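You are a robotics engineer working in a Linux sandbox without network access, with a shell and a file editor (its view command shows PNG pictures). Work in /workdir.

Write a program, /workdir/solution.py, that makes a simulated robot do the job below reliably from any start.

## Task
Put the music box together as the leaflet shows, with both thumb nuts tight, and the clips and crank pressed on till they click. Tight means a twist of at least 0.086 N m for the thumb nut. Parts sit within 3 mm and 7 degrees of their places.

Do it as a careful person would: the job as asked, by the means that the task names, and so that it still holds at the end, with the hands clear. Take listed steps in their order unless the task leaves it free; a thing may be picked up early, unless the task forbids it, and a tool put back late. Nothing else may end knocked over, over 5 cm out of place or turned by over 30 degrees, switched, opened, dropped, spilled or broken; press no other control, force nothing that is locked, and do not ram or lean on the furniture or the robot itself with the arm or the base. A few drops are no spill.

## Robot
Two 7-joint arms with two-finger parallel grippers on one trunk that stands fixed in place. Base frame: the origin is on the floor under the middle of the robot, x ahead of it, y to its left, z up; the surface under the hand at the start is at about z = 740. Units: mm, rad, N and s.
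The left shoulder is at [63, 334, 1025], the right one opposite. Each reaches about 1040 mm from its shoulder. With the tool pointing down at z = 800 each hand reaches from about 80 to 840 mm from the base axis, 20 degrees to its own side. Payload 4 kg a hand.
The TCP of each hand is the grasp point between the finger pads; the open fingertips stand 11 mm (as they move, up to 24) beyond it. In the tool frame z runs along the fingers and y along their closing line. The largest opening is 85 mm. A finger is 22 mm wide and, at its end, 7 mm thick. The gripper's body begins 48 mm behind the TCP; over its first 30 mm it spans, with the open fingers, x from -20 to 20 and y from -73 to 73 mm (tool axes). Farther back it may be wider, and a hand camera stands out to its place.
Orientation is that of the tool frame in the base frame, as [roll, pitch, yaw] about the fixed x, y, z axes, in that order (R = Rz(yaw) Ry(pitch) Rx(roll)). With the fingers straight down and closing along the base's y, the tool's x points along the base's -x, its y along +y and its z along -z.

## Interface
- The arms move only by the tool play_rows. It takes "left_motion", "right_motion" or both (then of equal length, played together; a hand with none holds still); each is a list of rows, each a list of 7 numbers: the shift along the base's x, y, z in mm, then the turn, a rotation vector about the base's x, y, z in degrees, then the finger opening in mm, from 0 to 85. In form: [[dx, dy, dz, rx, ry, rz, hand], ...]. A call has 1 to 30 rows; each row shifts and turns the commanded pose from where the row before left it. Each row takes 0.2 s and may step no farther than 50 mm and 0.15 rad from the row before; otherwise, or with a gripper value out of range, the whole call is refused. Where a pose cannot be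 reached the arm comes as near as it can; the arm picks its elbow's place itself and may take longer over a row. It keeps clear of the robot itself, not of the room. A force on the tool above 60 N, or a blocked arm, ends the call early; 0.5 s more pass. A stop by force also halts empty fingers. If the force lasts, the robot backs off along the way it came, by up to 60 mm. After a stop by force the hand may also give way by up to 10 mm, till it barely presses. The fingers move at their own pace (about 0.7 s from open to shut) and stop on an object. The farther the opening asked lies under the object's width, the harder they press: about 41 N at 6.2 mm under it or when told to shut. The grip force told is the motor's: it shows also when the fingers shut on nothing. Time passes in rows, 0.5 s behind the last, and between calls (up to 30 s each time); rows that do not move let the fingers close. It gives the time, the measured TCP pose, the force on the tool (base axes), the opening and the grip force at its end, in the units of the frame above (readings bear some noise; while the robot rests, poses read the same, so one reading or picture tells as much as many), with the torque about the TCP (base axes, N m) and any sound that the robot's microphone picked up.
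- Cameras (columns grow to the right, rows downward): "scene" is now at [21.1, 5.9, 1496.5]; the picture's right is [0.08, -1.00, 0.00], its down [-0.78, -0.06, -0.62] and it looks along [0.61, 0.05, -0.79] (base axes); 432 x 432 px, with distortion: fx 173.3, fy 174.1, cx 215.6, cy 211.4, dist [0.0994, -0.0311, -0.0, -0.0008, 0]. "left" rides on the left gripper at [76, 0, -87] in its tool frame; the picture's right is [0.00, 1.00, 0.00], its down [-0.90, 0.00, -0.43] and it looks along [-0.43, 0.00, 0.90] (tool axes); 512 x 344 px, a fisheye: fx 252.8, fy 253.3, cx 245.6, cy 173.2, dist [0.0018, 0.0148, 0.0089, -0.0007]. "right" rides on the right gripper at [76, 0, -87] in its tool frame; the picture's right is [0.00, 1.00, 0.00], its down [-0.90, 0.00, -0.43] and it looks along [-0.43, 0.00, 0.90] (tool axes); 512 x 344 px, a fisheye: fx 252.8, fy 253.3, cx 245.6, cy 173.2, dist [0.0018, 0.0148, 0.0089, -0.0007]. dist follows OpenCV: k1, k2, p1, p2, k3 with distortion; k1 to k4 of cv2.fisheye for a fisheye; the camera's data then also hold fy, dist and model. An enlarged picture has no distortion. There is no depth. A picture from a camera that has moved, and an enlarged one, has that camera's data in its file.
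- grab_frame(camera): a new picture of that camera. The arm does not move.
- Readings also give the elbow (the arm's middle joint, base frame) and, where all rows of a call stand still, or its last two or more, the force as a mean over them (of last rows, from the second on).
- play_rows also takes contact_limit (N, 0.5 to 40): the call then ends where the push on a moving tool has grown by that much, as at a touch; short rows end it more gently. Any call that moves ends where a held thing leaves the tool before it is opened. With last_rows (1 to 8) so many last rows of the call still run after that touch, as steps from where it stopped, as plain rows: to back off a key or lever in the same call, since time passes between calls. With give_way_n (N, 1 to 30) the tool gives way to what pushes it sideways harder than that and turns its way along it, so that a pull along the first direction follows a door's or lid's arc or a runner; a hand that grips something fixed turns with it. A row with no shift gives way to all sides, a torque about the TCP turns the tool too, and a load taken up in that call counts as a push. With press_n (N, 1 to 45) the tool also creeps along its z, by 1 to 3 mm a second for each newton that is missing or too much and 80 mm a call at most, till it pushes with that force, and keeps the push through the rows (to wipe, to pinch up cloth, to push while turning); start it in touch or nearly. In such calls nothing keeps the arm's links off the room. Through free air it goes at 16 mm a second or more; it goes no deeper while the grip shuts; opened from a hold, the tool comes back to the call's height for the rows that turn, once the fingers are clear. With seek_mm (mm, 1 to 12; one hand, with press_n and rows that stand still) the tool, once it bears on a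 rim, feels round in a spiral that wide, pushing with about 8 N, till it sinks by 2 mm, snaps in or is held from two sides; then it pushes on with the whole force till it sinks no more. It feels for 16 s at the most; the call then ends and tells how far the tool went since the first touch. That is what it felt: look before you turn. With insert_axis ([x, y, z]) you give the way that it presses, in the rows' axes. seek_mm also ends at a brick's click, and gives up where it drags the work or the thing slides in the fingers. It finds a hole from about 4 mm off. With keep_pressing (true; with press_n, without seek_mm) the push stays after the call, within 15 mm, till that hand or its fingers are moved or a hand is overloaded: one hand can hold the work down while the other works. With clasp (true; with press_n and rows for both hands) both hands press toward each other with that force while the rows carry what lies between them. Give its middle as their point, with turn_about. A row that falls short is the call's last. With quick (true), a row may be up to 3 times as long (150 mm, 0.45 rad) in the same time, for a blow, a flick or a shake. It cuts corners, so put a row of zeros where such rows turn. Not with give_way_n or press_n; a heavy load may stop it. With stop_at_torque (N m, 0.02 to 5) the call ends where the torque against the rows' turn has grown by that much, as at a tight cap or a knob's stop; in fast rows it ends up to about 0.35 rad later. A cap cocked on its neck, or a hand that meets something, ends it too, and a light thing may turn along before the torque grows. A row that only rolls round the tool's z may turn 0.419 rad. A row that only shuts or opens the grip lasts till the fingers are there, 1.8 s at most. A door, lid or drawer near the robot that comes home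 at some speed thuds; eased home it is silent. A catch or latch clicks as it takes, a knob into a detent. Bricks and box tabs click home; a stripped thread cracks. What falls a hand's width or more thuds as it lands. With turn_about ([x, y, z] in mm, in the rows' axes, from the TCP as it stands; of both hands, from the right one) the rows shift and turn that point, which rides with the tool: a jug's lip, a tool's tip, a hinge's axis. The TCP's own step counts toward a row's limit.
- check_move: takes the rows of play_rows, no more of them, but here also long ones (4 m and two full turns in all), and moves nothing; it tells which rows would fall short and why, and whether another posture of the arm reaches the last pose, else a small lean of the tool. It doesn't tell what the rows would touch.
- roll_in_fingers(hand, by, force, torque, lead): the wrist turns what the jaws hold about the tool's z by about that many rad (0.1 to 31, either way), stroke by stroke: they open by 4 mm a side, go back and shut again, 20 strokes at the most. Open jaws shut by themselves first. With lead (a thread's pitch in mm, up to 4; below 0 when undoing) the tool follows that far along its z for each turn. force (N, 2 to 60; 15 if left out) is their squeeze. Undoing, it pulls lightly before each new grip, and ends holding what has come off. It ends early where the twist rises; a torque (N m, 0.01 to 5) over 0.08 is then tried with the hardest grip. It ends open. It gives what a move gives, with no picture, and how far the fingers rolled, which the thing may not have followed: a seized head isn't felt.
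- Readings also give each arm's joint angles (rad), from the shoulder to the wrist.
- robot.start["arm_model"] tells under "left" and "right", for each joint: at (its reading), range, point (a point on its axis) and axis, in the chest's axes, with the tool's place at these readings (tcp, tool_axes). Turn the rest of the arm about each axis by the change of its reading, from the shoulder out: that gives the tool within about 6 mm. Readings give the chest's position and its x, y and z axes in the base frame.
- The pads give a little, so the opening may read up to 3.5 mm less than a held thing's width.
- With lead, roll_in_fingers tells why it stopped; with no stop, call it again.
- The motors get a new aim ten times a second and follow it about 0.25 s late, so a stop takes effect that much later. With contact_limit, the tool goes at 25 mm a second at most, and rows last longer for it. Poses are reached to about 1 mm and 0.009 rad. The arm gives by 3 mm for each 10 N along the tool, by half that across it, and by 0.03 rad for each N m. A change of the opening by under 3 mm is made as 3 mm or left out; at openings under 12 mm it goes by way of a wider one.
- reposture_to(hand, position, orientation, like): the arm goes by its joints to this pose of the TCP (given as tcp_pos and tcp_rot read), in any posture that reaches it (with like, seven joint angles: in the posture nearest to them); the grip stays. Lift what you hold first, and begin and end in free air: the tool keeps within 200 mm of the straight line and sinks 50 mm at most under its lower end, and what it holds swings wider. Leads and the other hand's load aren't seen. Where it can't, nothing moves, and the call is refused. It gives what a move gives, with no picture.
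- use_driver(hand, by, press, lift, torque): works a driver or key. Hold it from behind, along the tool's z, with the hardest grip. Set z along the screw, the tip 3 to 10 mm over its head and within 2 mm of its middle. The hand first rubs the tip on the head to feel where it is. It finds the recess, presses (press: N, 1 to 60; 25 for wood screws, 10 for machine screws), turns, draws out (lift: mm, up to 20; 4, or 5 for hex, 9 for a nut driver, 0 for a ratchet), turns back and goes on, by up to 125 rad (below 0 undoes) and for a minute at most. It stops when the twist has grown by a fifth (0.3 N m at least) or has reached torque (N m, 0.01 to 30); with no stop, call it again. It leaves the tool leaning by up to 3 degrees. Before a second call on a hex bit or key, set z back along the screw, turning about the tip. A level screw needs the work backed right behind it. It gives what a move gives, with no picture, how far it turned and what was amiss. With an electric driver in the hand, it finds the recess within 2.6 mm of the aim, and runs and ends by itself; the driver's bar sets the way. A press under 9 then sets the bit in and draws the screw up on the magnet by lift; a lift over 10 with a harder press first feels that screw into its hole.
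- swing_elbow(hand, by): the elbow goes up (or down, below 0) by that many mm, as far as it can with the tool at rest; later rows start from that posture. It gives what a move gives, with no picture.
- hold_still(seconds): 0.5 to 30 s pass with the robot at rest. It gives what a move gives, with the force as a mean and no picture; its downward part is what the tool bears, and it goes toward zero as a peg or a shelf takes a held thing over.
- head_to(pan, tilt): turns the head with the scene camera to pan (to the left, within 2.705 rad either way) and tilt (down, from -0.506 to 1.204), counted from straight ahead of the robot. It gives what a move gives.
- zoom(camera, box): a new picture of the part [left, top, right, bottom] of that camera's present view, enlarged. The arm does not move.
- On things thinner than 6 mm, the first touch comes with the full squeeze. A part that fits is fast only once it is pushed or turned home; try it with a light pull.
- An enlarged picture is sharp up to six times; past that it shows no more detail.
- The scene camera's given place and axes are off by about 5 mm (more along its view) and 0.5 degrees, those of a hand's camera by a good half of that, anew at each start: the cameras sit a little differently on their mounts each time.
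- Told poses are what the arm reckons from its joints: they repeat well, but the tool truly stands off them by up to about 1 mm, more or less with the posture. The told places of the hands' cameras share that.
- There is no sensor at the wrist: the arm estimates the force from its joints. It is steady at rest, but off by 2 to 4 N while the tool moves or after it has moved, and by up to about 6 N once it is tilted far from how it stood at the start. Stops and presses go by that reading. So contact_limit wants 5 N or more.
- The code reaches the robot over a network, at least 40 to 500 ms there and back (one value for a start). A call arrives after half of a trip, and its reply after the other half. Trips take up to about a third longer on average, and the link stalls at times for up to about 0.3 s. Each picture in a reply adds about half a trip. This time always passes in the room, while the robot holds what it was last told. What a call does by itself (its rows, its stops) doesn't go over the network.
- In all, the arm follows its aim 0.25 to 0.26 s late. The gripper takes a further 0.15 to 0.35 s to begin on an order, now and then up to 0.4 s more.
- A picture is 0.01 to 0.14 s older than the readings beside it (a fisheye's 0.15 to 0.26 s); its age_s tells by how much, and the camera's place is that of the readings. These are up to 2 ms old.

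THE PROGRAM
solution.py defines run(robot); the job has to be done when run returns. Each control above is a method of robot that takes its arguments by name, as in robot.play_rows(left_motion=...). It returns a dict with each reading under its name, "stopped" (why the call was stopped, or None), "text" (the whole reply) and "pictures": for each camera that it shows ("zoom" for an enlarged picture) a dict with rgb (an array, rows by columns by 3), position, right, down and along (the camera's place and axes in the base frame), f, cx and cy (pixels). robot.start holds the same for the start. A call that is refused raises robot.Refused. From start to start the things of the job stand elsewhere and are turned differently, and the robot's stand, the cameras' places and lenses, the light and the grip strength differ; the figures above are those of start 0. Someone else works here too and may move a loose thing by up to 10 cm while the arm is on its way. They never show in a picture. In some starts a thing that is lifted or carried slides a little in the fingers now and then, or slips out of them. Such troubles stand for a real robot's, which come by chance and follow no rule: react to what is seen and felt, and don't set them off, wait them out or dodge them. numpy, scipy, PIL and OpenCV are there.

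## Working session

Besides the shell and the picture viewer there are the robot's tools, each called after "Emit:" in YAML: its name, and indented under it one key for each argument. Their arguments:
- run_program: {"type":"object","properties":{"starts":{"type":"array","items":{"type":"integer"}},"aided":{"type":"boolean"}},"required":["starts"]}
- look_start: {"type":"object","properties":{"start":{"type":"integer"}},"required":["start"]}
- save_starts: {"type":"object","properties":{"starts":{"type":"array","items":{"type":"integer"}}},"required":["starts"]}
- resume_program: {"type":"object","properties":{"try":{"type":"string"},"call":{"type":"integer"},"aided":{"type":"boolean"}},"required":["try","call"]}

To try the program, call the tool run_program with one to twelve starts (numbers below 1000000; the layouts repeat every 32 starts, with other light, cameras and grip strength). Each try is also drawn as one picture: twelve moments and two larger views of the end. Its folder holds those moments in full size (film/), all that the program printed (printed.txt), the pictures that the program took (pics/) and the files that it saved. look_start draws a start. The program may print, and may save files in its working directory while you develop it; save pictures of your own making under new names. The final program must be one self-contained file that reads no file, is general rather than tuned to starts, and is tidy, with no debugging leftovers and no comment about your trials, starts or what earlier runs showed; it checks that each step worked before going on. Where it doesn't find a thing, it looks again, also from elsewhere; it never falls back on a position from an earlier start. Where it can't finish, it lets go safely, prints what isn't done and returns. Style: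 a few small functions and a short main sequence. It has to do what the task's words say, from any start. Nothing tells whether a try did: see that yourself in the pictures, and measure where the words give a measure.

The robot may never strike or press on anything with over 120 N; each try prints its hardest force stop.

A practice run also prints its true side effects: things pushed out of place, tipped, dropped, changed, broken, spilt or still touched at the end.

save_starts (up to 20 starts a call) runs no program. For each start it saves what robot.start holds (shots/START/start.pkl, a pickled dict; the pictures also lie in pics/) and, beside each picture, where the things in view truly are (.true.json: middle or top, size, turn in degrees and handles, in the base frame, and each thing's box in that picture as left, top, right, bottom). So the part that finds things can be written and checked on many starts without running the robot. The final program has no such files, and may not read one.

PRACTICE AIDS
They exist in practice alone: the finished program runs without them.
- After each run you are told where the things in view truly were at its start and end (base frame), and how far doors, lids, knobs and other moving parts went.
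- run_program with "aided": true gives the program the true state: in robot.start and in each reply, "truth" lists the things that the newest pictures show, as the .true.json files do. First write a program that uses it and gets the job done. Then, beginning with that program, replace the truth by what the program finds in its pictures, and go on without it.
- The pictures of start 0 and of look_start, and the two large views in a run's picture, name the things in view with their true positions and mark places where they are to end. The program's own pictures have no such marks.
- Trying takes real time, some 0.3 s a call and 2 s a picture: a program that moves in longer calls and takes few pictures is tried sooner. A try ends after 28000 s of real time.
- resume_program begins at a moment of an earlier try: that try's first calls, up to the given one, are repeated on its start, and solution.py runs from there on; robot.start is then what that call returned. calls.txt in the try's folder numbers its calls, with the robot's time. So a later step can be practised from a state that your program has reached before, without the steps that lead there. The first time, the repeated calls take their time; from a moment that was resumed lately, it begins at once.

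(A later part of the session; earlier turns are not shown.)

```bash
cd /workdir && cat src/60_bench.py
```

```text
# ---------------------------------------------------------------- what is known of the table

STEREO = 42
TABLE = np.array([(-290, -600, -2), (260, 600, -2)])
CASE_TOP = np.array([(-75, -110, 46), (90, 110, 46)])
KIT = {CYLINDER: 1, COMB: 1, BLOCK: 1, DRAWER: 1, COVER: 1, FLYWHEEL: 1, CRANK: 1, NUT: 2, CLIP: 2}


@dataclass(eq=False)
class Part:
    kind: Kind
    pose: np.ndarray
    measured: bool = False
    fitted: bool = False

    @property
    def middle(self):
        return apply(self.pose, self.kind.shape.middle)

    def among(self, parts):
        return any(other.kind is self.kind and norm(other.middle - self.middle) < 12 for other in parts)


class Bench:
    def __init__(self, robot):
        self.link = Link(robot)
        self.head, self.arms = Camera(self.link, 'scene'), [Arm(self.link, name) for name in ('left', 'right')]
        self.fixtures, self.parts, self.mistakes, self.last_seen = [(BOARD, frame())], [], [], {}
        self.case, self.busy, self.hold, self.poor_eyes = frame(), list(self.arms), None, []

    def things(self, but=None):
        return [(CASE, self.case), *self.fixtures, *((part.kind.shape, part.pose) for part in self.parts if part is not but)]

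    def screens(self, margin, but=None):
        return [(shape.opaque, pose, margin) for shape, pose in self.things(but)]

    def nearest_arm(self, point):
        return min(self.arms, key=lambda arm: norm(apply(arm.base, arm.shoulder) - point) - 60 * (arm in self.busy))

    def clear(self, but=None):
        """Sends the arms, or all but one, aside."""
        for arm in self.busy:
            if arm is not but:
                if arm.pose[2, 3] < 150:
                    arm.glide(*route(arm, Terrain(self.things()), arm.home))
                arm.go_home()
        self.busy = [but] if but else []

    def travel(self, arm, tool, gap=0):
        """Takes a hand, with what it holds, over everything to a pose; it arrives with the fingers at a gap."""
        self.clear(arm)
        arm.raise_elbow()
        arm.set_gap(min(gap, arm.gap))
        part, load = (self.hold.part, [self.hold.load()]) if self.hold else (None, [])
        arm.glide(*route(arm, Terrain(self.things(part)), tool, load))
        arm.set_gap(gap)

    def head_pictures(self):
        self.clear()
        sights = apply(inv(self.head.base @ self.head_pose), np.array([(-35, y, 10) for y in (420, 140, -140, -420)]))
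        return [self.head.zoom(sight[:2] / sight[2], 0) for sight in sights]

    def hand_pictures(self, point, radius, but=None, arm=None, sides=(-STEREO, STEREO)):
        """Pictures of a ball of space, from a little apart, and not from where a look has been of no use."""
        arm, views = arm or self.nearest_arm(point), []
        distance = np.clip(1.5 * radius + 130, 235, 380)
        tool = viewpoint(arm, Terrain(self.things()), self.screens(2, but), point, distance, self.poor_eyes)
        for side in sides:
            self.travel(arm, tool @ frame(side * Y), OPEN)
            views.append(arm.picture(point, radius))
        return views

    def find_board(self):
        """Finds the board with the case, and the leaflet behind it, with the head."""
        self.clear()
        for pan, tilt in ((0, 0.85), (0.4, 0.8), (-0.4, 0.8)):
            self.link.call('head_to', pan=pan, tilt=tilt)
            view = self.head.zoom(np.zeros(2), 0.72)
            self.head_pose = inv(self.head.base) @ view.pose
            case, score = best(spot(CASE, 'walnut', [Z], view, np.array([(300, -700, 0), (1100, 700, 0)])))
            if score > 0.5:
                both = Shape(CASE.solids + BOARD.solids, 5)
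                kit, score = best(match(both, levelled(case) @ spin, [view], (0.3, 0.3, 2, 8, 8, 8), 'mat', 2) for spin in spins(2))
            if score > 0.55:
                self.head.base, view.pose = inv(kit) @ self.head.base, inv(kit) @ view.pose
                for arm in self.arms:
                    arm.base = inv(levelled(kit)) @ arm.base
                leaflet, score = best(spot(LEAFLET, 'steel', [turn(Y, -30)[:3, 2]], view, np.array([(120, -700, -2), (1200, 700, 0)])))
                self.fixtures += [(LEAFLET, leaflet)] if score > 0.4 else []
                return
        raise Trouble('the case is nowhere to be seen')

    def align(self, arm):
        """Finds how an arm's camera sits, and where the kit is for that arm."""
        for y in (230, 330, 160):
            self.travel(arm, viewpoint(arm, Terrain(self.things()), [], np.array([-40, y * arm.outward, 0]), 300), OPEN)
            if arm.calibrate():
                views = self.hand_pictures(apply(self.case, 45 * Z), 135, arm=arm)
                case, score = match(CASE, self.case, views, (0.01, 0.01, 1, 7, 7, 2), 'walnut')
                if score > 0.55:
                    arm.base = self.case @ inv(raised(levelled(case), case[2, 3])) @ arm.base
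                    return
                self.poor_eyes.append(views[0].eye)
                self.sight_case(views)
        raise Trouble(f'the {arm.name} camera does not show the fingers and the case clearly')

    def sight_case(self, views):
        """Where the case is for the arm that took some pictures. It may slide on the mat, so note is taken of it."""
        views = behind(views, self.screens(2)[2:])
        for turned, shifted in ((0.4, 1.5), (4, 15), (12, 50)):
            case, score = match(CASE, self.case, views, (0.3, 0.3, turned, shifted, shifted, 1.5), fine=0.5)
            if score > 0.5:
                for part in (part for part in self.parts if part.fitted):
                    part.pose = levelled(case) @ inv(self.case) @ part.pose
                self.case = levelled(case)
                return case
        raise Trouble('the case is not to be seen')

    def missing(self, kind):
        return KIT[kind] - sum(part.kind is kind for part in self.parts)

    def sort_out(self, views, least, areas=(TABLE,)):
        """Takes note of the missing parts that pictures seem to show, the large ones first."""
        for kind in filter(self.missing, KIT):
            finds = [find for view, area in itertools.product(behind(views, self.screens(3)), areas)
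                     for find in spot(kind.shape, kind.colour, kind.rests + kind.ups, view, area)]
            for pose, score in sorted(finds, key=lambda find: -find[1]):
                part = Part(kind, pose)
                if score > least and self.missing(kind) and not part.among(self.parts + self.mistakes):
                    self.parts.append(part)

    def inspect(self, part):
        """Measures a part's pose from close by, or strikes it off if it isn't there."""
        kind = part.kind
        views = behind(self.hand_pictures(part.middle, kind.shape.radius + 14, part), self.screens(-2, part))
        pose, score = recognise(kind, part.pose, views)
        if score < 0.55 or Part(kind, pose).among(other for other in self.parts if other is not part):
            self.lose(part)
            self.mistakes.append(part)
            self.poor_eyes.append(views[0].eye)
        else:
            part.pose, part.measured = slot_right(pose, views) if kind is COVER else kind.like(pose, frame()), True

    def lose(self, part):
        self.parts.remove(part)
        self.last_seen[part.kind] = part.middle * (1, 1, 0)

    def searches(self, kind):
        """Yields pictures, ever more thorough ones, with the least score that counts in them and where to look."""
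        if kind in self.last_seen:
            yield self.hand_pictures(self.last_seen[kind], 160), 0.55, (TABLE, CASE_TOP)
        yield self.head_pictures(), 0.45, (TABLE,)
        for y, x in itertools.product((0, 220, 440, -220, -440), (-150, 90)):
            yield self.hand_pictures(np.array([x, y, 0]), 180, sides=[0]), 0.5, (TABLE, CASE_TOP)

    def locate(self, kind):
        """Looks till all parts of a kind are found and measured, or there's nowhere left to look."""
        searches, pictures, self.mistakes = self.searches(kind), None, []
        while True:
            unsure = [part for part in self.parts if part.kind is kind and not part.measured]
            for part in unsure:
                self.inspect(part)
            if not self.missing(kind):
                return
            pictures = pictures if pictures and unsure else next(searches, None)
            if not pictures:
                return
            self.sort_out(*pictures)
```

```bash
cd /workdir && cat src/70_skills.py
```

```text
# ---------------------------------------------------------------- taking and carrying

HOVER = 45
PITCH = 1.0     # of the studs' thread
TIGHT = 0.15    # N m, with a margin over what the task asks for


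@dataclass(eq=False)
class Hold:
    """A part in a hand."""
    arm: Arm
    part: Part
    grasp: np.ndarray   # the tool's pose in the part's frame
    width: float

    def load(self):
        cloud = self.part.kind.shape.cloud
        return apply(inv(self.grasp), cloud[::len(cloud) // 400 + 1])

    def holds(self):
        """Whether the part is still between the fingers; notes where that puts it."""
        self.part.pose = self.arm.pose @ inv(self.grasp)
        return self.arm.read('finger_gap') > 2 and self.arm.read('grip_force') > 10

    def look(self):
        """Measures how the part sits in the fingers."""
        kind = self.part.kind
        if not self.holds():
            raise Trouble(f'the {kind.name} is not in the fingers')
        expected, views = self.part.pose, [self.arm.picture(self.part.middle, kind.shape.radius + 4)]
        pose, score = fit(kind.shape, expected, views, (1.5, 1.5, 1, 0.7, 0.5, 0.4, 0.4), (3, 3, 3, 1, 1, 1))
        for turned, shifted in ((8, 3), (25, 6)):
            pose, score = best([(pose, score + 0.03), match(kind.shape, expected, views, [turned] * 3 + [shifted] * 3, fine=0.4)])
            if score > 0.6:
                break
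        if score < 0.5:
            raise Trouble(f'the {kind.name} sits badly in the fingers')
        self.grasp = inv(kind.like(pose, expected)) @ views[0].tool


def grip(bench, part, arm, grasp, width):
    """Comes down on a part, looks once more and shuts the fingers on it."""
    kind, terrain, tool = part.kind, Terrain(bench.things(part)), part.pose @ grasp
    play = min((7, 5, PLAY), key=lambda play: min(terrain.crowding(raised(tool, [1]), width, play)[0], 10 * play) - play / 100)
    bench.travel(arm, backed(tool, HOVER), width + 2 * play)
    views = behind([arm.picture(part.middle, kind.shape.radius + 8)], bench.screens(-2, part))
    pose, score = match(kind.shape, part.pose, views, (2, 2, 2, 2, 2, 0.8), fine=0.5)
    part.measured = False
    if score < 0.55:
        raise Trouble(f'the {kind.name} is no longer where it was')
    part.pose = kind.like(pose, part.pose)
    arm.glide(backed(part.pose @ grasp, 30))
    if arm.feel(part.pose @ grasp) > 3:
        raise Trouble(f'the fingers do not get down round the {kind.name}')
    arm.set_gap(0)
    if abs(arm.read('finger_gap') - width) > 4:
        arm.set_gap(max(width, arm.read('finger_gap')) + 2 * PLAY)
        raise Trouble(f'the fingers missed the {kind.name}')
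    bench.hold = Hold(arm, part, inv(part.pose) @ arm.pose, width)


def lift(arm):
    arm.feel(backed(arm.pose, 30), 15)


def pick_up(bench):
    """Lifts the gripped part, aslant if it lies on the table under an overhang, and measures how it is held."""
    hold = bench.hold
    shifts = np.multiply.outer((0, 12, 24) if hold.part.middle[2] < 35 else [0], spins(8)[:, :3, 0]).reshape(-1, 3)
    tools = frame(shifts) @ backed(hold.arm.pose, 30)
    room = Terrain(bench.things(hold.part)).room(tools, np.vstack([*hand_points(hold.width, 0), hold.load()]), 2)
    hold.arm.feel(tools[np.argmax(np.minimum(room, 0))], 15)
    hold.look()


def let_go(bench):
    """Opens the fingers, if they hold something, and lifts them clear."""
    hold, bench.hold = bench.hold, None
    if hold:
        hold.holds()
        hold.arm.set_gap(max(hold.width + 2 * PLAY, hold.arm.read('finger_gap') + 3))
        lift(hold.arm)


def set_down(bench, rest):
    hold = bench.hold
    bench.travel(hold.arm, raised(rest, 30) @ hold.grasp)
    with suppress(Trouble):
        hold.look()
    hold.arm.glide(raised(rest, 20) @ hold.grasp)
    hold.arm.feel(raised(rest, -2) @ hold.grasp)
    let_go(bench)


def recover(bench):
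    """Gets the hands empty and off the work after a step has gone wrong."""
    for arm in bench.busy:
        lift(arm)
    if not bench.hold:
        return
    hold, arm, part = bench.hold, bench.hold.arm, bench.hold.part
    terrain = Terrain(bench.things(part))
    if hold.holds():
        rests = (rests_for(part.kind, terrain, part.pose)[:, None] @ part.kind.twins).reshape(-1, 4, 4)
        tools = raised(rests, 3) @ hold.grasp
        set_down(bench, rests[np.argmin(np.minimum(terrain.effort(arm, tools, hold.width), 10 + arm.strain(tools) + tools[:, 2, 2]))])
    else:
        bench.hold, part.pose = None, raised(part.pose, -terrain.room(part.pose, part.kind.shape.cloud, 0))


# ---------------------------------------------------------------- fitting

@dataclass(eq=False)
class Seat:
    """Where on the case a part belongs."""
    kind: Kind
    pose: np.ndarray
    inward: np.ndarray      # the way that the part goes in
    depth: float            # how far out it first meets its seat
    short: float            # how far out the hand that brings it leaves off
    fasten: object          # what does the rest
    button: tuple = None    # the point of the part that is pushed on
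    spins: tuple = (0,)     # by how many degrees it may be turned about its z

    def out(self, distance):
        return frame(np.multiply.outer(distance, -self.inward))

    def goals(self, distance):
        return self.out(distance) @ self.pose @ turn(Z, self.spins)

    def unfit(self, grasps):
        """The cost of grasps for this seat: a nut has to lie on the tool's axis and stand out of the fingers."""
        if self.kind is not NUT:
            return 0
        middle = inv(grasps)[..., :3, 3]
        return (beyond(norm(middle[..., :2]), 0, 2.2) + beyond(norm(grasps[..., :2, 2]), 0, 0.09)
                + beyond(tip_of(22) - middle[..., 2], 5, 7.2))

    def costs(self, bench, terrain):
        """How hard it is to bring the part in, for each goal, arm and grasp."""
        cost = np.mean([[efforts(bench.arms, terrain, self.kind, bench.case @ goal) for goal in self.goals(distance)]
                        for distance in (self.short, self.depth + 12)], 0).min(1) + self.unfit(grasps_of(self.kind)[0])
        cost[:, [arm.outward * self.inward[1] > 0 for arm in bench.arms]] = np.inf
        return cost + (np.array(self.spins)[:, None, None] / 40) ** 2


@contextmanager
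def steadied(bench, worker):
    """Meanwhile the other hand holds the case down, by the clip on its own side."""
    arm, = (arm for arm in bench.arms if arm is not worker)
    terrain = Terrain([*bench.things(), (HAND, worker.pose)])
    tools = touches(apply(bench.case, np.array([*POSTS[arm.outward < 0], 85.5])), -Z)
    tools = tools[arm.outward * tools[:, 1, 2] < -0.45]
    tool = tools[np.argmin(terrain.effort(arm, raised(tools, 8), 0, 0))]
    arm.set_gap(0)
    bench.fixtures.append((HAND, tool))
    try:
        arm.glide(*route(arm, terrain, raised(tool, 8)))
        arm.feel(raised(tool, -3))
        arm.press(-Z, 40, keep_pressing=True)
        yield
    finally:
        bench.fixtures.pop()
        arm.glide(raised(arm.pose, 30), pace=8)
        arm.glide(frame((0, 150 * arm.outward, 80)) @ arm.pose)
        arm.go_home()


def insert(bench, seat, end):
    """Lines the held part up with its seat by sight, and feels it in as far as a pose on the case."""
    hold, arm, way = bench.hold, bench.hold.arm, seat.depth - seat.short
    for _ in range(2):
        hold.look()
        case = bench.sight_case([arm.picture(apply(bench.case, end[:3, 3]), 110)])
        start = case @ seat.out(way + 3) @ end @ hold.grasp
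        if norm((start - arm.pose)[:3, 3]) > 20:
            bench.travel(arm, seat.out(9) @ start)
        arm.glide(start, pace=8)
    if seat.unfit(hold.grasp) == np.inf:
        raise Trouble(f'the {seat.kind.name} has slid in the fingers')
    tool, inward = case @ end @ hold.grasp, case[:3, :3] @ seat.inward

    def left():
        return dot((tool - arm.pose)[:3, 3], inward)

    arm.play(frame(inward) @ tool, pace=2, pause=2, contact_limit=7)
    for force in (10, 10, 14, 18):
        if left() > 2.2 and hold.holds():
            arm.press(inward, force, seek_mm=2.5)
    if left() > 2.2 or not hold.holds():
        arm.glide(frame((left() - way - 6) * inward) @ arm.pose, pace=4)
        raise Trouble(f'the {seat.kind.name} does not go in')


def bear_on(arm, inward, forces):
    """Presses harder and harder till something clicks, and eases off."""
    for force in forces:
        if not arm.link.clicked:
            arm.press(inward, force)
    arm.press(inward, 4)


def push(bench, seat, hold, forces):
    """Pushes on a part with the shut fingers."""
    arm, inward, terrain = hold.arm, bench.case[:3, :3] @ seat.inward, Terrain(bench.things())
    here, home = (apply(pose, np.array(seat.button)) for pose in (hold.part.pose, bench.case @ seat.pose))
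    tools, out = touches(home, inward), dot(home - here, inward)
    cost = sum(terrain.effort(arm, frame(-(out + gap) * inward) @ tools, 0, 0) for gap in (5, 10))
    tool = tools[np.argmin(cost + apart(tools, arm.pose) / 150)]
    bench.travel(arm, frame(-(out + 10) * inward) @ tool)
    if arm.feel(frame(6 * inward) @ tool) > 2.5:
        bear_on(arm, inward, forces)
    arm.glide(frame(-20 * inward) @ arm.pose, pace=6)


def leave(bench, seat, hold):
    """For parts that their weight keeps in place."""
    if not bench.hold:
        raise Trouble(f'the {hold.part.kind.name} does not sit right')
    let_go(bench)
    return True


def push_on(bench, seat, hold):
    """Lets a part go and pushes it on with the fingertips; tells whether it has clicked."""
    let_go(bench)
    if not bench.link.clicked:
        push(bench, seat, hold, (20, 33, 45, 45))
    return bench.link.clicked


def press_on(bench, seat, hold):
    """The same, after a first try in the grip."""
    if bench.hold:
        bear_on(hold.arm, bench.case[:3, :3] @ seat.inward, (20, 33, 42))
    return push_on(bench, seat, hold)


def slide_home(bench, seat, hold):
    forces = [12] if bench.hold else [25]
    let_go(bench)
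    push(bench, seat, hold, forces)
    return True


def screw_down(bench, seat, hold):
    """Turns a nut down its stud, after backing it off if this is not the first go; tells whether it has come tight."""
    arm, stopped = hold.arm, None
    if not bench.hold:
        grip(bench, hold.part, arm, hold.grasp, hold.width)
        bench.link.call('roll_in_fingers', hand=arm.name, by=-8, lead=-PITCH, force=40)
    for _ in range(3):
        stopped = stopped or bench.link.call('roll_in_fingers', hand=arm.name, by=20, lead=PITCH, torque=TIGHT)['stopped']
    let_go(bench)
    return 'torque' in str(stopped)


def sits_home(bench, seat, hold):
    """Looks, from a second side if in doubt, whether a part is all the way in its seat."""
    arm, part, kind, cloud = hold.arm, hold.part, seat.kind, apply(seat.pose, seat.kind.shape.cloud)
    point = apply(bench.case, cloud[~CASE.contains(cloud)].mean(0))
    for doubt in (np.full(3, 2), 2 + np.abs(seat.inward) * seat.depth / 3):
        views = bench.hand_pictures(point, max(kind.shape.radius + 14, 55), part, arm)
        case = bench.sight_case([*views, arm.picture(apply(bench.case, 45 * Z), 130)])
        home = kind.like(case @ seat.pose, part.pose)
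        pose, score = match(kind.shape, home, behind(views, bench.screens(-1, part)), (3, 3, 3, *doubt), fine=0.5)
        part.pose = kind.like(pose, home) if score > 0.5 else home
        shift = (part.pose - home)[:3, 3] @ case[:3, :3]
        out = -dot(shift, seat.inward) if score > 0.5 and norm(np.cross(shift, seat.inward)) < 4.5 else np.inf
        if out < 2.5 and apart(part.pose, home) < 6:
            return True
        bench.poor_eyes.append(views[0].eye)
    if out > seat.depth - 2:
        raise Trouble(f'the {kind.name} is not in its seat')
    return False


def secure(bench, seat, hold, end=None):
    """Puts a part in, if it is still held, and fastens it; the case is held down against a push from the side."""
    with nullcontext() if seat.inward[2] else steadied(bench, hold.arm):
        bench.link.clicked = False
        if bench.hold:
            insert(bench, seat, end)
        return seat.fasten(bench, seat, hold)


def mount(bench, seat, end):
    """Brings the held part to a pose on the case, and works on it till it is heard or seen to be home."""
    hold, arm = bench.hold, bench.hold.arm
    bench.travel(arm, raised(bench.case @ end, 105 - apply(end, seat.kind.shape.cloud)[:, 2].min()) @ hold.grasp)
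    hold.look()
    bench.sight_case([arm.picture(apply(bench.case, end[:3, 3]), 150)])
    bench.travel(arm, bench.case @ seat.out(seat.depth - seat.short + 12) @ end @ hold.grasp)
    for _ in range(3):
        fast = secure(bench, seat, hold, end)
        if bench.link.clicked or sits_home(bench, seat, hold) and fast:
            hold.part.pose, hold.part.measured, hold.part.fitted = bench.case @ seat.pose, True, True
            return hold
        bench.clear()
    raise Stuck(f'the {seat.kind.name} does not go home')


def choose(bench, seat):
    """The loose part that is easiest to bring to a seat, and its next move."""
    options = []
    for part in (part for part in bench.parts if part.kind is seat.kind and not part.fitted):
        terrain, goals = Terrain(bench.things(part)), bench.case @ seat.goals(seat.short)
        options.append((part, plan(bench.arms, terrain, seat.kind, part.pose, goals, seat.costs(bench, terrain))))
    if not options:
        raise Trouble(f'the {seat.kind.name} is nowhere to be seen')
    part, move = min(options, key=lambda option: option[1].cost)
    if move.cost == np.inf:
        part.measured = False
        raise Trouble(f'no hand can get at the {seat.kind.name} as it lies')
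    return part, move


def fill(bench, seat):
    """Takes a part to a seat, by way of rests if it has to be turned over or change hands, and mounts it."""
    for _ in range(6):
        bench.locate(seat.kind)
        part, move = choose(bench, seat)
        grip(bench, part, move.arm, move.grasp, move.width)
        pick_up(bench)
        if move.last:
            return mount(bench, seat, inv(bench.case) @ move.end)
        set_down(bench, move.end)
    raise Trouble(f'the {seat.kind.name} does not come to lie well')


# ---------------------------------------------------------------- the job

SEATS = [
    Seat(CYLINDER, frame((18, -6, 70)), -Z, 10, 0, leave),
    *(Seat(CLIP, frame((*post, 68.5)), -Z, 7.5, 2.5, press_on, (0, 0, 17)) for post in POSTS),
    Seat(FLYWHEEL, frame((*BUSH, 46)), -Z, 16, 0, leave),
    Seat(BLOCK, frame((-34, -8, 56)), -Z, 36, 0, leave),
    Seat(COMB, frame((-34, -8, 66)), -Z, 16, 3, leave),
    *(Seat(NUT, frame((*stud, 79.5)), -Z, 10, 6, screw_down) for stud in STUDS),
    Seat(DRAWER, frame((-68, 0, 10.4)), X, 66, 31, slide_home, (-18.2, 0, 12)),
    Seat(CRANK, frame((18, -112.5, 70), np.column_stack([-Z, X, -Y])), Y, 12.5, 2.5, push_on, (0, 0, 17.2), (0, -15, 15, -30, 30)),
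    Seat(COVER, frame(39 * Z), -Z, 50, 0, leave)]


def insist(bench, step, *arguments):
    """Does a step; after a mishap it frees the hands and begins that step again."""
    mishap, bench.poor_eyes = None, []
    for _ in range(7):
        try:
            if mishap:
                print(f'Trying again: {mishap}.')
                recover(bench)
            return step(bench, *arguments)
        except Stuck:
            raise
        except Trouble as trouble:
            mishap = trouble
    raise mishap


def survey(bench):
    """Finds the kit, and measures where each of its parts lies."""
    insist(bench, Bench.find_board)
    bench.sort_out(bench.head_pictures(), 0.53)
    for arm in bench.arms:
        insist(bench, Bench.align, arm)
    for kind in KIT:
        insist(bench, Bench.locate, kind)


def press_again(bench, done):
    """After something has popped off: presses on what has clicked before, and strikes off what has left its seat."""
    bench.link.popped = False
    for seat in [seat for seat in done if seat.kind in (CLIP, CRANK)]:
        try:
            sits_home(bench, seat, done[seat])
            bench.clear()
            secure(bench, seat, done[seat])
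        except Trouble:
            part = done.pop(seat).part
            part.fitted = part.measured = False


def run(robot):
    bench, done = Bench(robot), {}
    try:
        survey(bench)
        while seat := next((seat for seat in SEATS if seat not in done), None):
            done[seat] = insist(bench, fill, seat)
            if bench.link.popped:
                press_again(bench, done)
        print('The music box is put together.')
    except Trouble as trouble:
        print(f'Stopped: {trouble}. Not fitted: {", ".join(seat.kind.name for seat in SEATS if seat not in done)}.')
        with suppress(Trouble):
            recover(bench)
    with suppress(Trouble):
        let_go(bench)
        bench.clear()
```

```bash
cd /workdir && cat src/10_geometry.py src/20_parts.py
```

```text
"""Puts the music box together as its leaflet shows.

Every part is described as a few solids. Poses come from fitting these solids to enlarged camera pictures;
grasps are planned so that the hand is clear both where a part lies and where it goes. Lengths are in mm.
"""
import copy
import itertools
from contextlib import contextmanager, nullcontext, suppress
from dataclasses import dataclass
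from functools import cache, cached_property

import cv2
import numpy as np
from scipy.spatial.transform import Rotation

# ---------------------------------------------------------------- poses (4 x 4 matrices)

O = np.zeros(3)
X, Y, Z = AXES = np.eye(3)
RANDOM = np.random.default_rng(0)
inv = np.linalg.inv


def norm(v):
    return np.linalg.norm(v, axis=-1)


def unit(v):
    return v / np.maximum(norm(v), 1e-9)[..., None]


def dot(a, b):
    return (a * b).sum(-1)


def frame(place=O, axes=AXES):
    pose = np.zeros((*np.broadcast_shapes(np.shape(place)[:-1], np.shape(axes)[:-2]), 4, 4))
    pose[..., :3, :3], pose[..., :3, 3], pose[..., 3, 3] = axes, place, 1
    return pose


def turn(axis, degrees):
    return frame(axes=Rotation.from_rotvec(unit(np.asarray(axis, float)) * np.radians(degrees)[..., None]).as_matrix())


def apply(pose, points):
    """Points moved by a pose, or by each of many poses."""
    if np.ndim(points) == 1:
        return pose[..., :3, :3] @ points + pose[..., :3, 3]
    return points @ pose[..., :3, :3].swapaxes(-1, -2) + pose[..., None, :3, 3]


def rotvec(pose):
    return Rotation.from_matrix(pose[..., :3, :3]).as_rotvec()


def between(a, b):
    """The angle between two directions, in degrees."""
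    return np.degrees(np.arccos(np.clip(dot(unit(a), unit(b)), -1, 1)))


def angle_about(axis, a, b):
    return np.arctan2(dot(axis, np.cross(a, b)), dot(a, b))


def tipping(a, b):
    """The shortest turn that takes direction a to direction b."""
    axis = np.cross(a, b)
    return turn(axis if norm(axis) > 1e-6 else np.cross(a, AXES[np.argmin(np.abs(a))]), between(a, b))


def nudged(pose, twist, about):
    """The pose, turned about a point by twist[:3] (rad) and shifted by twist[3:]."""
    return frame(about + twist[..., 3:], Rotation.from_rotvec(twist[..., :3]).as_matrix()) @ frame(-about) @ pose


def twist_between(a, b, about):
    """The twist with which nudged(a, twist, about) is b."""
    change = b @ inv(a)
    return np.r_[rotvec(change), apply(change, about) - about]


def apart(a, b):
    """By how many degrees two poses are turned against each other."""
    return np.degrees(np.arccos(np.clip(((a * b)[..., :3, :3].sum((-1, -2)) - 1) / 2, -1, 1)))


def raised(pose, height):
    return frame(np.multiply.outer(height, Z)) @ pose


def levelled(pose):
    """The pose, stood upright on the plane z = 0."""
    return frame(pose[:3, 3] * (1, 1, 0), (tipping(pose[:3, 2], Z) @ pose)[:3, :3])


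def beyond(value, easy, limit):
    """A cost that is 0 up to an easy value, grows to 1 at a limit and is endless past it."""
    share = np.maximum((value - easy) / (limit - easy), 0)
    return np.where(share > 1, np.inf, share ** 2)


def spread(low, high, step):
    """The middles of equal pieces, about one step long, between two values."""
    count = max(1, round(abs(high - low) / step))
    return low + (high - low) * (np.arange(count) + 0.5) / count


def directions(count):
    """Directions spread evenly over the sphere."""
    height, angle = spread(-1, 1, 2 / count), np.pi * (3 - 5 ** 0.5) * np.arange(count)
    return np.c_[np.sqrt(1 - height ** 2)[:, None] * np.c_[np.cos(angle), np.sin(angle)], height]


def drawn(weights, count):
    """Indices drawn evenly by weight."""
    return np.searchsorted(np.cumsum(weights), spread(0, 1, 1 / count) * np.sum(weights))


# ---------------------------------------------------------------- solids

SIGHTS = directions(160)
SAMPLES = 48
COLOURS = {  # least and most brightness, red over green and green over blue: logarithms, counted from the mat's
    'mat': ((-9, -0.1, -0.1), (0.4, 0.07, 0.11)), 'pine': ((-0.9, 0.2, 0.4), (9, 0.42, 0.7)),
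    'black': ((-9, 0.03, 0.11), (-0.1, 0.28, 0.38)), 'steel': ((-0.1, 0.03, 0.11), (9, 0.22, 0.4)),
    'brass': ((-9, 0.1, 0.7), (9, 0.48, 9)), 'copper': ((-9, 0.46, 0.45), (9, 0.9, 9)),
    'walnut': ((-9, 0.3, 0.25), (0.4, 0.55, 0.55)), 'red': ((-9, 0.62, 0), (9, 9, 0.45))}


@dataclass
class Box:
    """A box between two corners, with rounded edges (one radius, or one for each axis)."""
    low: tuple
    high: tuple
    colour: str
    fillet: object = 0.0

    def edges(self, step):
        """Yields point, tangent, the normals of the two faces that meet there, and the radius of the rounding."""
        ends, fillet = np.array([self.low, self.high], float), self.fillet * np.ones(3)
        for (a, b, c), i, j in itertools.product(((0, 1, 2), (1, 2, 0), (2, 0, 1)), (0, 1), (0, 1)):
            low, high = ends[:, a] + max(fillet[b], fillet[c]) * np.array([1, -1])
            for along in spread(low, high, step) if high > low + 1 else ():
                point = along * AXES[a] + ends[i, b] * AXES[b] + ends[j, c] * AXES[c]
                yield point, AXES[a], (2 * i - 1) * AXES[b], (2 * j - 1) * AXES[c], fillet[a]

    def skin(self, step):
        """Yields point and normal all over the surface."""
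        ends = np.array([self.low, self.high], float)
        for (a, b, c), i in itertools.product(((0, 1, 2), (1, 2, 0), (2, 0, 1)), (0, 1)):
            for u, v in itertools.product(spread(*ends[:, b], step), spread(*ends[:, c], step)):
                yield ends[i, a] * AXES[a] + u * AXES[b] + v * AXES[c], (2 * i - 1) * AXES[a]


@dataclass
class Lathe:
    """A turned solid along one of the axes; its profile lists (height, radius)."""
    origin: tuple
    axis: int
    profile: list
    colour: str

    def ring(self, height, radius, step):
        along, u, v = np.roll(AXES, -self.axis, 0)
        for angle in spread(0, 2 * np.pi, min(step / radius, 0.5)):
            out = np.cos(angle) * u + np.sin(angle) * v
            yield self.origin + height * along + radius * out, along, out

    def outline(self):
        corners = np.array([(self.profile[0][0], 0), *self.profile, (self.profile[-1][0], 0)], float)
        return corners, unit(np.diff(corners, axis=0)[:, ::-1] * (-1, 1))

    def edges(self, step):
        corners, normals = self.outline()
        for (height, radius), first, second in zip(corners[1:], normals, normals[1:]):
            for point, along, out in self.ring(height, radius, step):
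                yield point, np.cross(along, out), first @ (along, out), second @ (along, out), 0.0
        for (low, radius), (high, other) in zip(corners, corners[1:]):
            if high - low > max(2, 4 * abs(radius - other)):
                for height, side in itertools.product(spread(low, high, step * 0.6), (1, -1)):
                    here = np.interp(height, (low, high), (radius, other))
                    yield self.origin + height * AXES[self.axis], side * AXES[self.axis], 0 * X, 0 * X, here

    def skin(self, step):
        corners, normals = self.outline()
        for a, b, normal in zip(corners, corners[1:], normals):
            for share in spread(0, 1, step / norm(b - a)) if norm(b - a) > step / 3 else ():
                for point, along, out in self.ring(*(a + share * (b - a)), step):
                    yield point, normal @ (along, out)


@dataclass
class Hole:
    """The mouth of a round hole in a face."""
    origin: tuple
    normal: np.ndarray
    radius: float
    colour: str = ''

    def edges(self, step):
        for point, along, out in Lathe(self.origin, np.argmax(np.abs(self.normal)), [], '').ring(0, self.radius, step / 2):
            yield point, np.cross(along, out), self.normal, self.normal, 0.0


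@dataclass
class Panel:
    """A rectangle that shows on a face."""
    low: tuple
    high: tuple
    normal: np.ndarray
    colour: str = ''

    def edges(self, step):
        for point, tangent, first, second, _ in Box(self.low, self.high, '').edges(step):
            if dot(first + second, self.normal) > 0:
                yield point, tangent, self.normal, self.normal, 0.0


class Shape:
    """Solids that make one thing, with points a step apart along its edges and over its surface.

    In a picture, its edges count little where they are weaker than faint, or farther off than rough (mm).
    """

    def __init__(self, solids, step=None, faint=0.02, rough=0.3):
        self.solids, self.faint, self.rough, self.aspects = solids, faint, rough, {}
        filled = [s for s in solids if s.colour]
        self.boxes = np.array([(s.low, s.high) for s in filled if isinstance(s, Box)], float).reshape(-1, 2, 3)
        self.rods = np.array([(*s.origin, *AXES[s.axis], a[0], b[0], min(a[1], b[1])) for s in filled if isinstance(s, Lathe)
                              for a, b in zip(s.profile, s.profile[1:]) if b[0] > a[0]], float).reshape(-1, 9)
        if step:
            self.sample_edges(step)
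            self.sample_skin(filled, step * 1.3)

    def sample_edges(self, step):
        edges = [np.array(column, float) for column in zip(*(e for s in self.solids for e in s.edges(step)))]
        point, _, first, second, radius = edges
        over_first, over_second, over_both = (self.contains(point + 0.2 * (a * first + b * second))
                                              for a, b in ((1, -1), (-1, 1), (1, 1)))
        flat = dot(first, second) > 0.99
        inner = over_both & (over_first != over_second)
        keep = (norm(first) == 0) | flat | inner | ~(over_first | over_second | over_both)
        first[inner & over_first] *= -1
        second[inner & over_second] *= -1
        radius[inner] = 0
        self.edges = [column[keep] for column in (*edges, flat)]

    def sample_skin(self, filled, step):
        point, normal, colour = map(np.array, zip(*((p, n, s.colour) for s in filled for p, n in s.skin(step))))
        keep = ~self.contains(point + 0.2 * normal)
        for hole in (s for s in self.solids if isinstance(s, Hole)):
            keep &= norm(point - hole.origin) > hole.radius + 0.5
        self.cloud = np.vstack([point[keep], self.edges[0][norm(self.edges[2]) > 0]])
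        keep &= colour != 'glass'
        self.skin = point[keep], normal[keep], np.array([list(COLOURS).index(name) for name in colour[keep]])
        self.middle = (self.cloud.min(0) + self.cloud.max(0)) / 2
        self.radius = norm(self.cloud - self.middle).max()

    @cached_property
    def opaque(self):
        return Shape([solid for solid in self.solids if solid.colour != 'glass'])

    def distance(self, points):
        """How far points are outside the solids (below 0: inside)."""
        points = points[..., None, :]
        out = np.maximum(self.boxes[:, 0] - points, points - self.boxes[:, 1])
        offset = points - self.rods[:, :3]
        along = dot(offset, self.rods[:, 3:6])
        across = norm(offset - along[..., None] * self.rods[:, 3:6]) - self.rods[:, 8]
        to_rods = np.maximum(across, np.maximum(self.rods[:, 6] - along, along - self.rods[:, 7]))
        return np.concatenate([norm(np.maximum(out, 0)) + np.minimum(out.max(-1), 0), to_rods], -1).min(-1)

    def contains(self, points):
        return self.distance(points) < 0

    def hides(self, points, eye, margin=0.0):
        """Which points the solids, grown by a margin, hide from an eye."""
        start = points[:, None]
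        ray = eye - start + 1e-7
        a, b = (self.boxes[:, 0] - margin - start) / ray, (self.boxes[:, 1] + margin - start) / ray
        hidden = (np.maximum(np.minimum(a, b).max(-1), 0) < np.minimum(np.maximum(a, b).min(-1), 1)).any(1)
        if len(self.rods):
            offset, axis = start - self.rods[:, :3], self.rods[:, 3:6]
            at, rate = dot(offset, axis), dot(ray, axis)
            a, b = (self.rods[:, 6] - margin - at) / rate, (self.rods[:, 7] + margin - at) / rate
            square = dot(ray, ray) - rate ** 2 + 1e-9
            middle = (at * rate - dot(offset, ray)) / square
            half = np.sqrt(np.maximum(middle ** 2 - (dot(offset, offset) - at ** 2 - (self.rods[:, 8] + margin) ** 2) / square, 0))
            hidden |= (np.maximum(np.maximum(np.minimum(a, b), middle - half), 0) < np.minimum(np.maximum(a, b), middle + half)).any(1)
        return hidden

    def outline(self, eye, most=None):
        """Points, tangents and weights of the edges that an eye sees."""
        point, tangent, first, second, radius, flat = self.edges
        sight = unit(eye - point)
        facing_first, facing_second = dot(first, sight), dot(second, sight)
        smooth = norm(first) == 0
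        rim = smooth | (facing_first * facing_second < 0)
        chosen = np.flatnonzero(rim | (np.minimum(facing_first, facing_second) > 0.15))
        if most:
            chosen = chosen[::len(chosen) // most + 1]
        point, tangent, first, second, radius, flat, sight, smooth, rim = (c[chosen] for c in (*self.edges, sight, smooth, rim))
        both = first + second
        out = unit(np.cross(tangent, sight))
        out = np.where(rim[:, None], out * np.where(smooth | (dot(out, both) > 0), 1, -1)[:, None], unit(both))
        probe = point + np.where(smooth[:, None], (radius[:, None] + 0.15) * out, 0.15 * both)
        seen = ~self.hides(probe, eye)
        weight = np.where(rim | flat, 1.0, np.where(dot(first, second) > 0.5, 0.2, 0.35))
        return (point + radius[:, None] * (out - both))[seen], tangent[seen], weight[seen]

    def aspect(self, index):
        """What shows from one of the sights: points on edges, a step along them, beside the shape, on it; its colours."""
        if index not in self.aspects:
            sight = SIGHTS[index]
            eye = self.middle + 600 * sight
            points, tangents, weights = self.outline(eye, 400)
            across = np.cross(tangents, sight)
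            edges = drawn(weights * norm(across), SAMPLES)
            beside = np.vstack([points + side * (2 + self.radius / 25) * unit(across) for side in (1, -1)])
            beside = beside[drawn(~self.hides(beside + 0.5 * (beside - eye), eye, 1.5), SAMPLES)]
            skin, normals, colours = (column[::len(column) // 900 + 1] for column in self.skin)
            facing = np.maximum(normals @ sight, 0) * ~self.hides(skin + 0.2 * normals, eye)
            shown = drawn(facing / np.sqrt(np.bincount(colours, facing)[colours] + 1), SAMPLES)
            self.aspects[index] = np.vstack([points[edges], points[edges] + tangents[edges], beside, skin[shown]]), colours[shown]
        return self.aspects[index]


# ---------------------------------------------------------------- the kit (x to the back, y to the left, z up)

MAT_Z = 748
POSTS = (18, 50), (18, -62)
STUDS = (-34, 16), (-34, -32)
BUSH = -26, 69
SLOT = 18, -87.5, 18


def rod(origin, axis, low, high, radius, colour, bevel=0.0):
    ends = [(low, radius - bevel), (low + bevel, radius), (high - bevel, radius), (high, radius - bevel)]
    return Lathe(origin, axis, ends if bevel else ends[1:3], colour)


def mirrored(low, high, axis, *rest):
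    """A box and its mirror image."""
    flip = 1 - 2 * AXES[axis]
    return [Box(low, high, *rest), Box(np.minimum(flip * low, flip * high), np.maximum(flip * low, flip * high), *rest)]


def spins(count):
    return turn(Z, np.arange(count) * 360 / count)


def flipped(turns):
    return np.concatenate([turns, turn(X, 180) @ turns])


@dataclass(eq=False)
class Kind:
    """One kind of part."""
    name: str
    shape: Shape
    colour: str             # the colour that it is spotted by
    twins: np.ndarray       # turns about its origin that make no difference
    rests: list             # its directions that may point up when it is set down
    ups: list               # others that may when it is found
    pinches: list           # the ways to take it: middle, closing lines, width
    axis: np.ndarray = None  # what it is round about

    def like(self, pose, other):
        """Of the poses that look the same as one, that which is turned most like another."""
        pose = (pose @ self.twins)[np.argmin(apart(pose @ self.twins, other))]
        if self.axis is None:
            return pose
        return frame(pose[:3, 3], (tipping(other[:3, :3] @ self.axis, pose[:3, :3] @ self.axis) @ other)[:3, :3])


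CASE = Shape([
    Box((-68, -105, 3), (68, 105, 39), 'walnut', 3), Box((-49.9, -85, 37), (49.9, 85, 45.9), 'steel', 0.8),
    Panel((-68, -27.6, 8.4), (-68, 27.6, 32), -X), Panel((-68.3, -94.3, 14.5), (-68.3, -38, 27.3), -X),
    Lathe((*BUSH, 0), 2, [(45.9, 7.85), (62, 7)], 'steel'), Hole((*BUSH, 62), Z, 2.55),
    *(Lathe((*stud, 0), 2, [(45.9, 2.87), (81.2, 2.87), (82, 2.1)], 'steel') for stud in STUDS),
    *(Box((x + a, y - 3.9, 45.9), (x + b, y + 3.9, top), 'steel', 0.5)
      for x, y in POSTS for a, b, top in ((-13, -3.3, 76), (-3.3, 3.3, 67), (3.3, 12.8, 76)))], 3)
BOARD = Shape([
    Box((-205, -420, -8), (115, 420, -0.3), 'pine', 2), Box((-199, -414, -1), (109, 414, 0), 'mat'),
    Box((-155, -205, 0), (-125, -175, 14), 'pine'), rod((-125, -275, 0), 2, 0, 10, 2.8, 'pine'),
    Box((-137, -375, 0), (-87, -335, 3), 'pine'), *(Box((-157, y, 0), (-108, y + 8, 8), 'pine') for y in (194, 218)),
    *(Box((x, y, 0), (x + 11, y + 8, 28), 'pine') for x in (40, 59) for y in (270, 382))], 5)
LEAFLET = Shape([Box((0, -210.5, 0), (2, 210.5, 301), 'steel')], 5)
CYLINDER = Kind('pin cylinder', Shape([
    rod(O, 1, -119, 64, 2.4, 'steel'), rod(O, 1, -51.5, 51.2, 5.1, 'steel'),
    rod(O, 1, -42.2, 37.9, 15.7, 'brass'), rod(O, 1, 37.9, 42.7, 17.8, 'brass')], 2.5, rough=0.6),
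    'brass', turn(Y, np.arange(0, 360, 30)), [Z], [], [((0, y, 0), [X], 31.4) for y in (0, -15, 15)], Y)
CLIP = Kind('bearing clip', Shape([
    Box((-16.7, -6, 7.5), (16.7, 6, 17), 'black', 1), *mirrored((13.2, -6, 0), (16.7, 6, 9), 0, 'black', 0.8)], 1.2),
    'black', spins(2), [Y, Z, -Z, X], [],
    [((0, 0, 9), [X], 33.4), ((3, 0, 11), [Y, -Y], 12), ((0, 0, 12.25), [Z, -Z], 9.5), ((12, 0, 8.5), [Z, -Z], 17)])
FLYWHEEL = Kind('flywheel', Shape([
    Lathe(O, 2, [(0, 1.7), (0.6, 2.35), (24, 2.35)], 'steel'), rod(O, 2, 24, 36, 11, 'red', 1), rod(O, 2, 36, 38, 3, 'red')], 1.2),
    'red', spins(24), [unit(X + 0.37 * Z)], [Z, X, -Z], [((0, 0, 30), [Y], 22), ((8, 0, 30), [Z, -Z], 12), ((0, 0, 10), [Y], 4.7)], Z)
BLOCK = Kind('comb block', Shape([
    Box((-11, -35, -10), (11, 35, 10), 'copper', 0.6), *(Hole(y * Y + 10 * side, side, 3.6) for y in (-24, 24) for side in (Z, -Z))], 2),
    'copper', flipped(spins(2)), [Z], [X, Y], [(O, [X], 22), (15 * Y, [X], 22), (O, [Y], 70), (O, [Z], 20)])
COMB = Kind('steel comb', Shape([
    Box((-11, -35, 0), (10.8, 35, 6), 'steel', 0.5), Box((10.8, -33.7, 3.2), (33.3, 33.7, 5), 'steel'),
    *(Hole((0, y, z), side, 3.6) for y in (-24, 24) for z, side in ((0, -Z), (6, Z)))], 2),
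    'steel', spins(1), [Z, X], [-Z], [((0, 0, 3), [Y, -Y], 70), *(((0, y, 3), [Z, -Z], 6) for y in (-24, 0, 24))])
NUT = Kind('thumb nut', Shape([rod(O, 2, -7.5, 7.5, 11.05, 'brass', 1.55), *(Hole(7.5 * side, side, 3.35) for side in (Z, -Z))], 1.2),
           'brass', flipped(spins(18)), [Z], [X, unit(Z + 0.6 * X)], [(O, [Y], 22), (O, [Z], 15)], Z)
DRAWER = Kind('trinket drawer', Shape([
    Box((0, -27, 0), (66, 27, 3), 'pine', 1), *mirrored((0, 24, 3), (66, 27, 22), 1, 'pine', 1),
    *(Box((x, -24, 3), (x + 3, 24, 22), 'pine', 1) for x in (0, 63)), Box((-6.2, -31, -2), (0, 31, 26.3), 'copper', 2),
    Lathe((0, 0, 12), 0, [(-18.2, 4.4), (-16.8, 5.9), (-14.2, 5.9), (-12.2, 3), (-6, 3)], 'brass')], 2.5, faint=0.012),
    'copper', spins(1), [Z, -X], [-Z, Y, -Y],
    [((x, 0, 11), [Y, -Y], 54) for x in (16, 28, 45)] + [((20, y, 11), [Z, -Z], 22) for y in (-20, 20)])
CRANK = Kind('crank', Shape([
    rod(O, 2, 0, 17.2, 7.95, 'brass'), Hole(O, -Z, 3.3), Box((0, -4.8, 12.7), (30, 4.8, 16.6), 'brass', 0.6),
    Lathe((26, 0, 0), 2, [(16.6, 4), (19.8, 6.4), (36, 6.4), (39.2, 4)], 'black')], 1.2),
    'brass', spins(1), [unit(Z - 0.57 * X), Y, -Y], [unit(X + 0.2 * Z), -unit(X + 0.1 * Z), -unit(Z - 0.9 * X), Z],
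    [((0, 0, 5), spins(24)[:, :3, 0], 16), ((26, 0, 28), spins(24)[:, :3, 0], 12.8), ((0, 0, 8.6), [Z, -Z], 17.2)])
COVER = Kind('clear cover', Shape([
    Box((-53.8, -88.8, 0), (53.8, 88.8, 61.5), 'glass'),
    Lathe(O, 2, [(61.5, 8.5), (63.5, 5.4), (69.8, 5.4), (72.8, 8.8), (80.4, 8.8), (82, 7.3)], 'brass')], 2.5, faint=0.008),
    'brass', spins(1), [Z], [], [((0, 0, 76.5), spins(24)[:, :3, 0], 17.6)])


# ---------------------------------------------------------------- the gripper (tool axes)

OPEN = 85.0


def tip_of(gap):
    """How far the fingertips stand beyond the TCP."""
    return np.sqrt(57.15 ** 2 - (gap / 2 - 5.2) ** 2) - 32.3


def pads(gap):
    half, tip = gap / 2, tip_of(gap)
    return Shape([*mirrored((-10.85, half, tip - 37.2), (10.85, half + 6.7, tip - 12), 1, 'black'),
                  *mirrored((-10.85, half, tip - 17), (10.85, half + 6.7, tip), 1, 'black', (0, 4.5, 0))], 1)


def fingers(gap, tip):
    """The pads, and the links behind them."""
    half = gap / 2
    sizes = ((11, 0, 7.5, 38, 0), (7.5, 7, 11, 20, 5), (7.5, 7, 15, 45, 20), (15, 1, 22, 55, 38), (15, 1, 34, 65, 44),
             (20, 0, max(34, 52 - half), 80, 56), (20, 0, max(34, 68 - half), 120, 72))
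    return [box for x, inner, outer, back, front in sizes
            for box in mirrored((-x, half + inner, tip - back), (x, half + outer, tip - front), 1, 'black')]


@cache
def hand_points(width, play):
    """Points on the fingers' ends, their links and the rest of the hand, when it is open round a width by some play a side."""
    solids = fingers(min(width + 2 * play, OPEN), tip_of(width))
    ends = Shape(solids[:4], 4).edges[0]
    return ends[ends[:, 2] > tip_of(width) - 30], Shape(solids[4:10], 9).edges[0], Shape(solids[10:] + BODY, 16).cloud


BODY = [Box((-20, -42, -100), (20, 42, -48), 'black'), Box((-56, -20, -122), (-20, 20, -85), 'black'),
        Box((38, -15, -130), (103, 15, -85), 'black'), Box((38, -45, -175), (85, 45, -138), 'black'),
        rod(O, 2, -220, -100, 39, 'black'), rod(O, 2, -330, -220, 58, 'black')]
HAND = Shape(fingers(50, 20) + BODY, 6)
```

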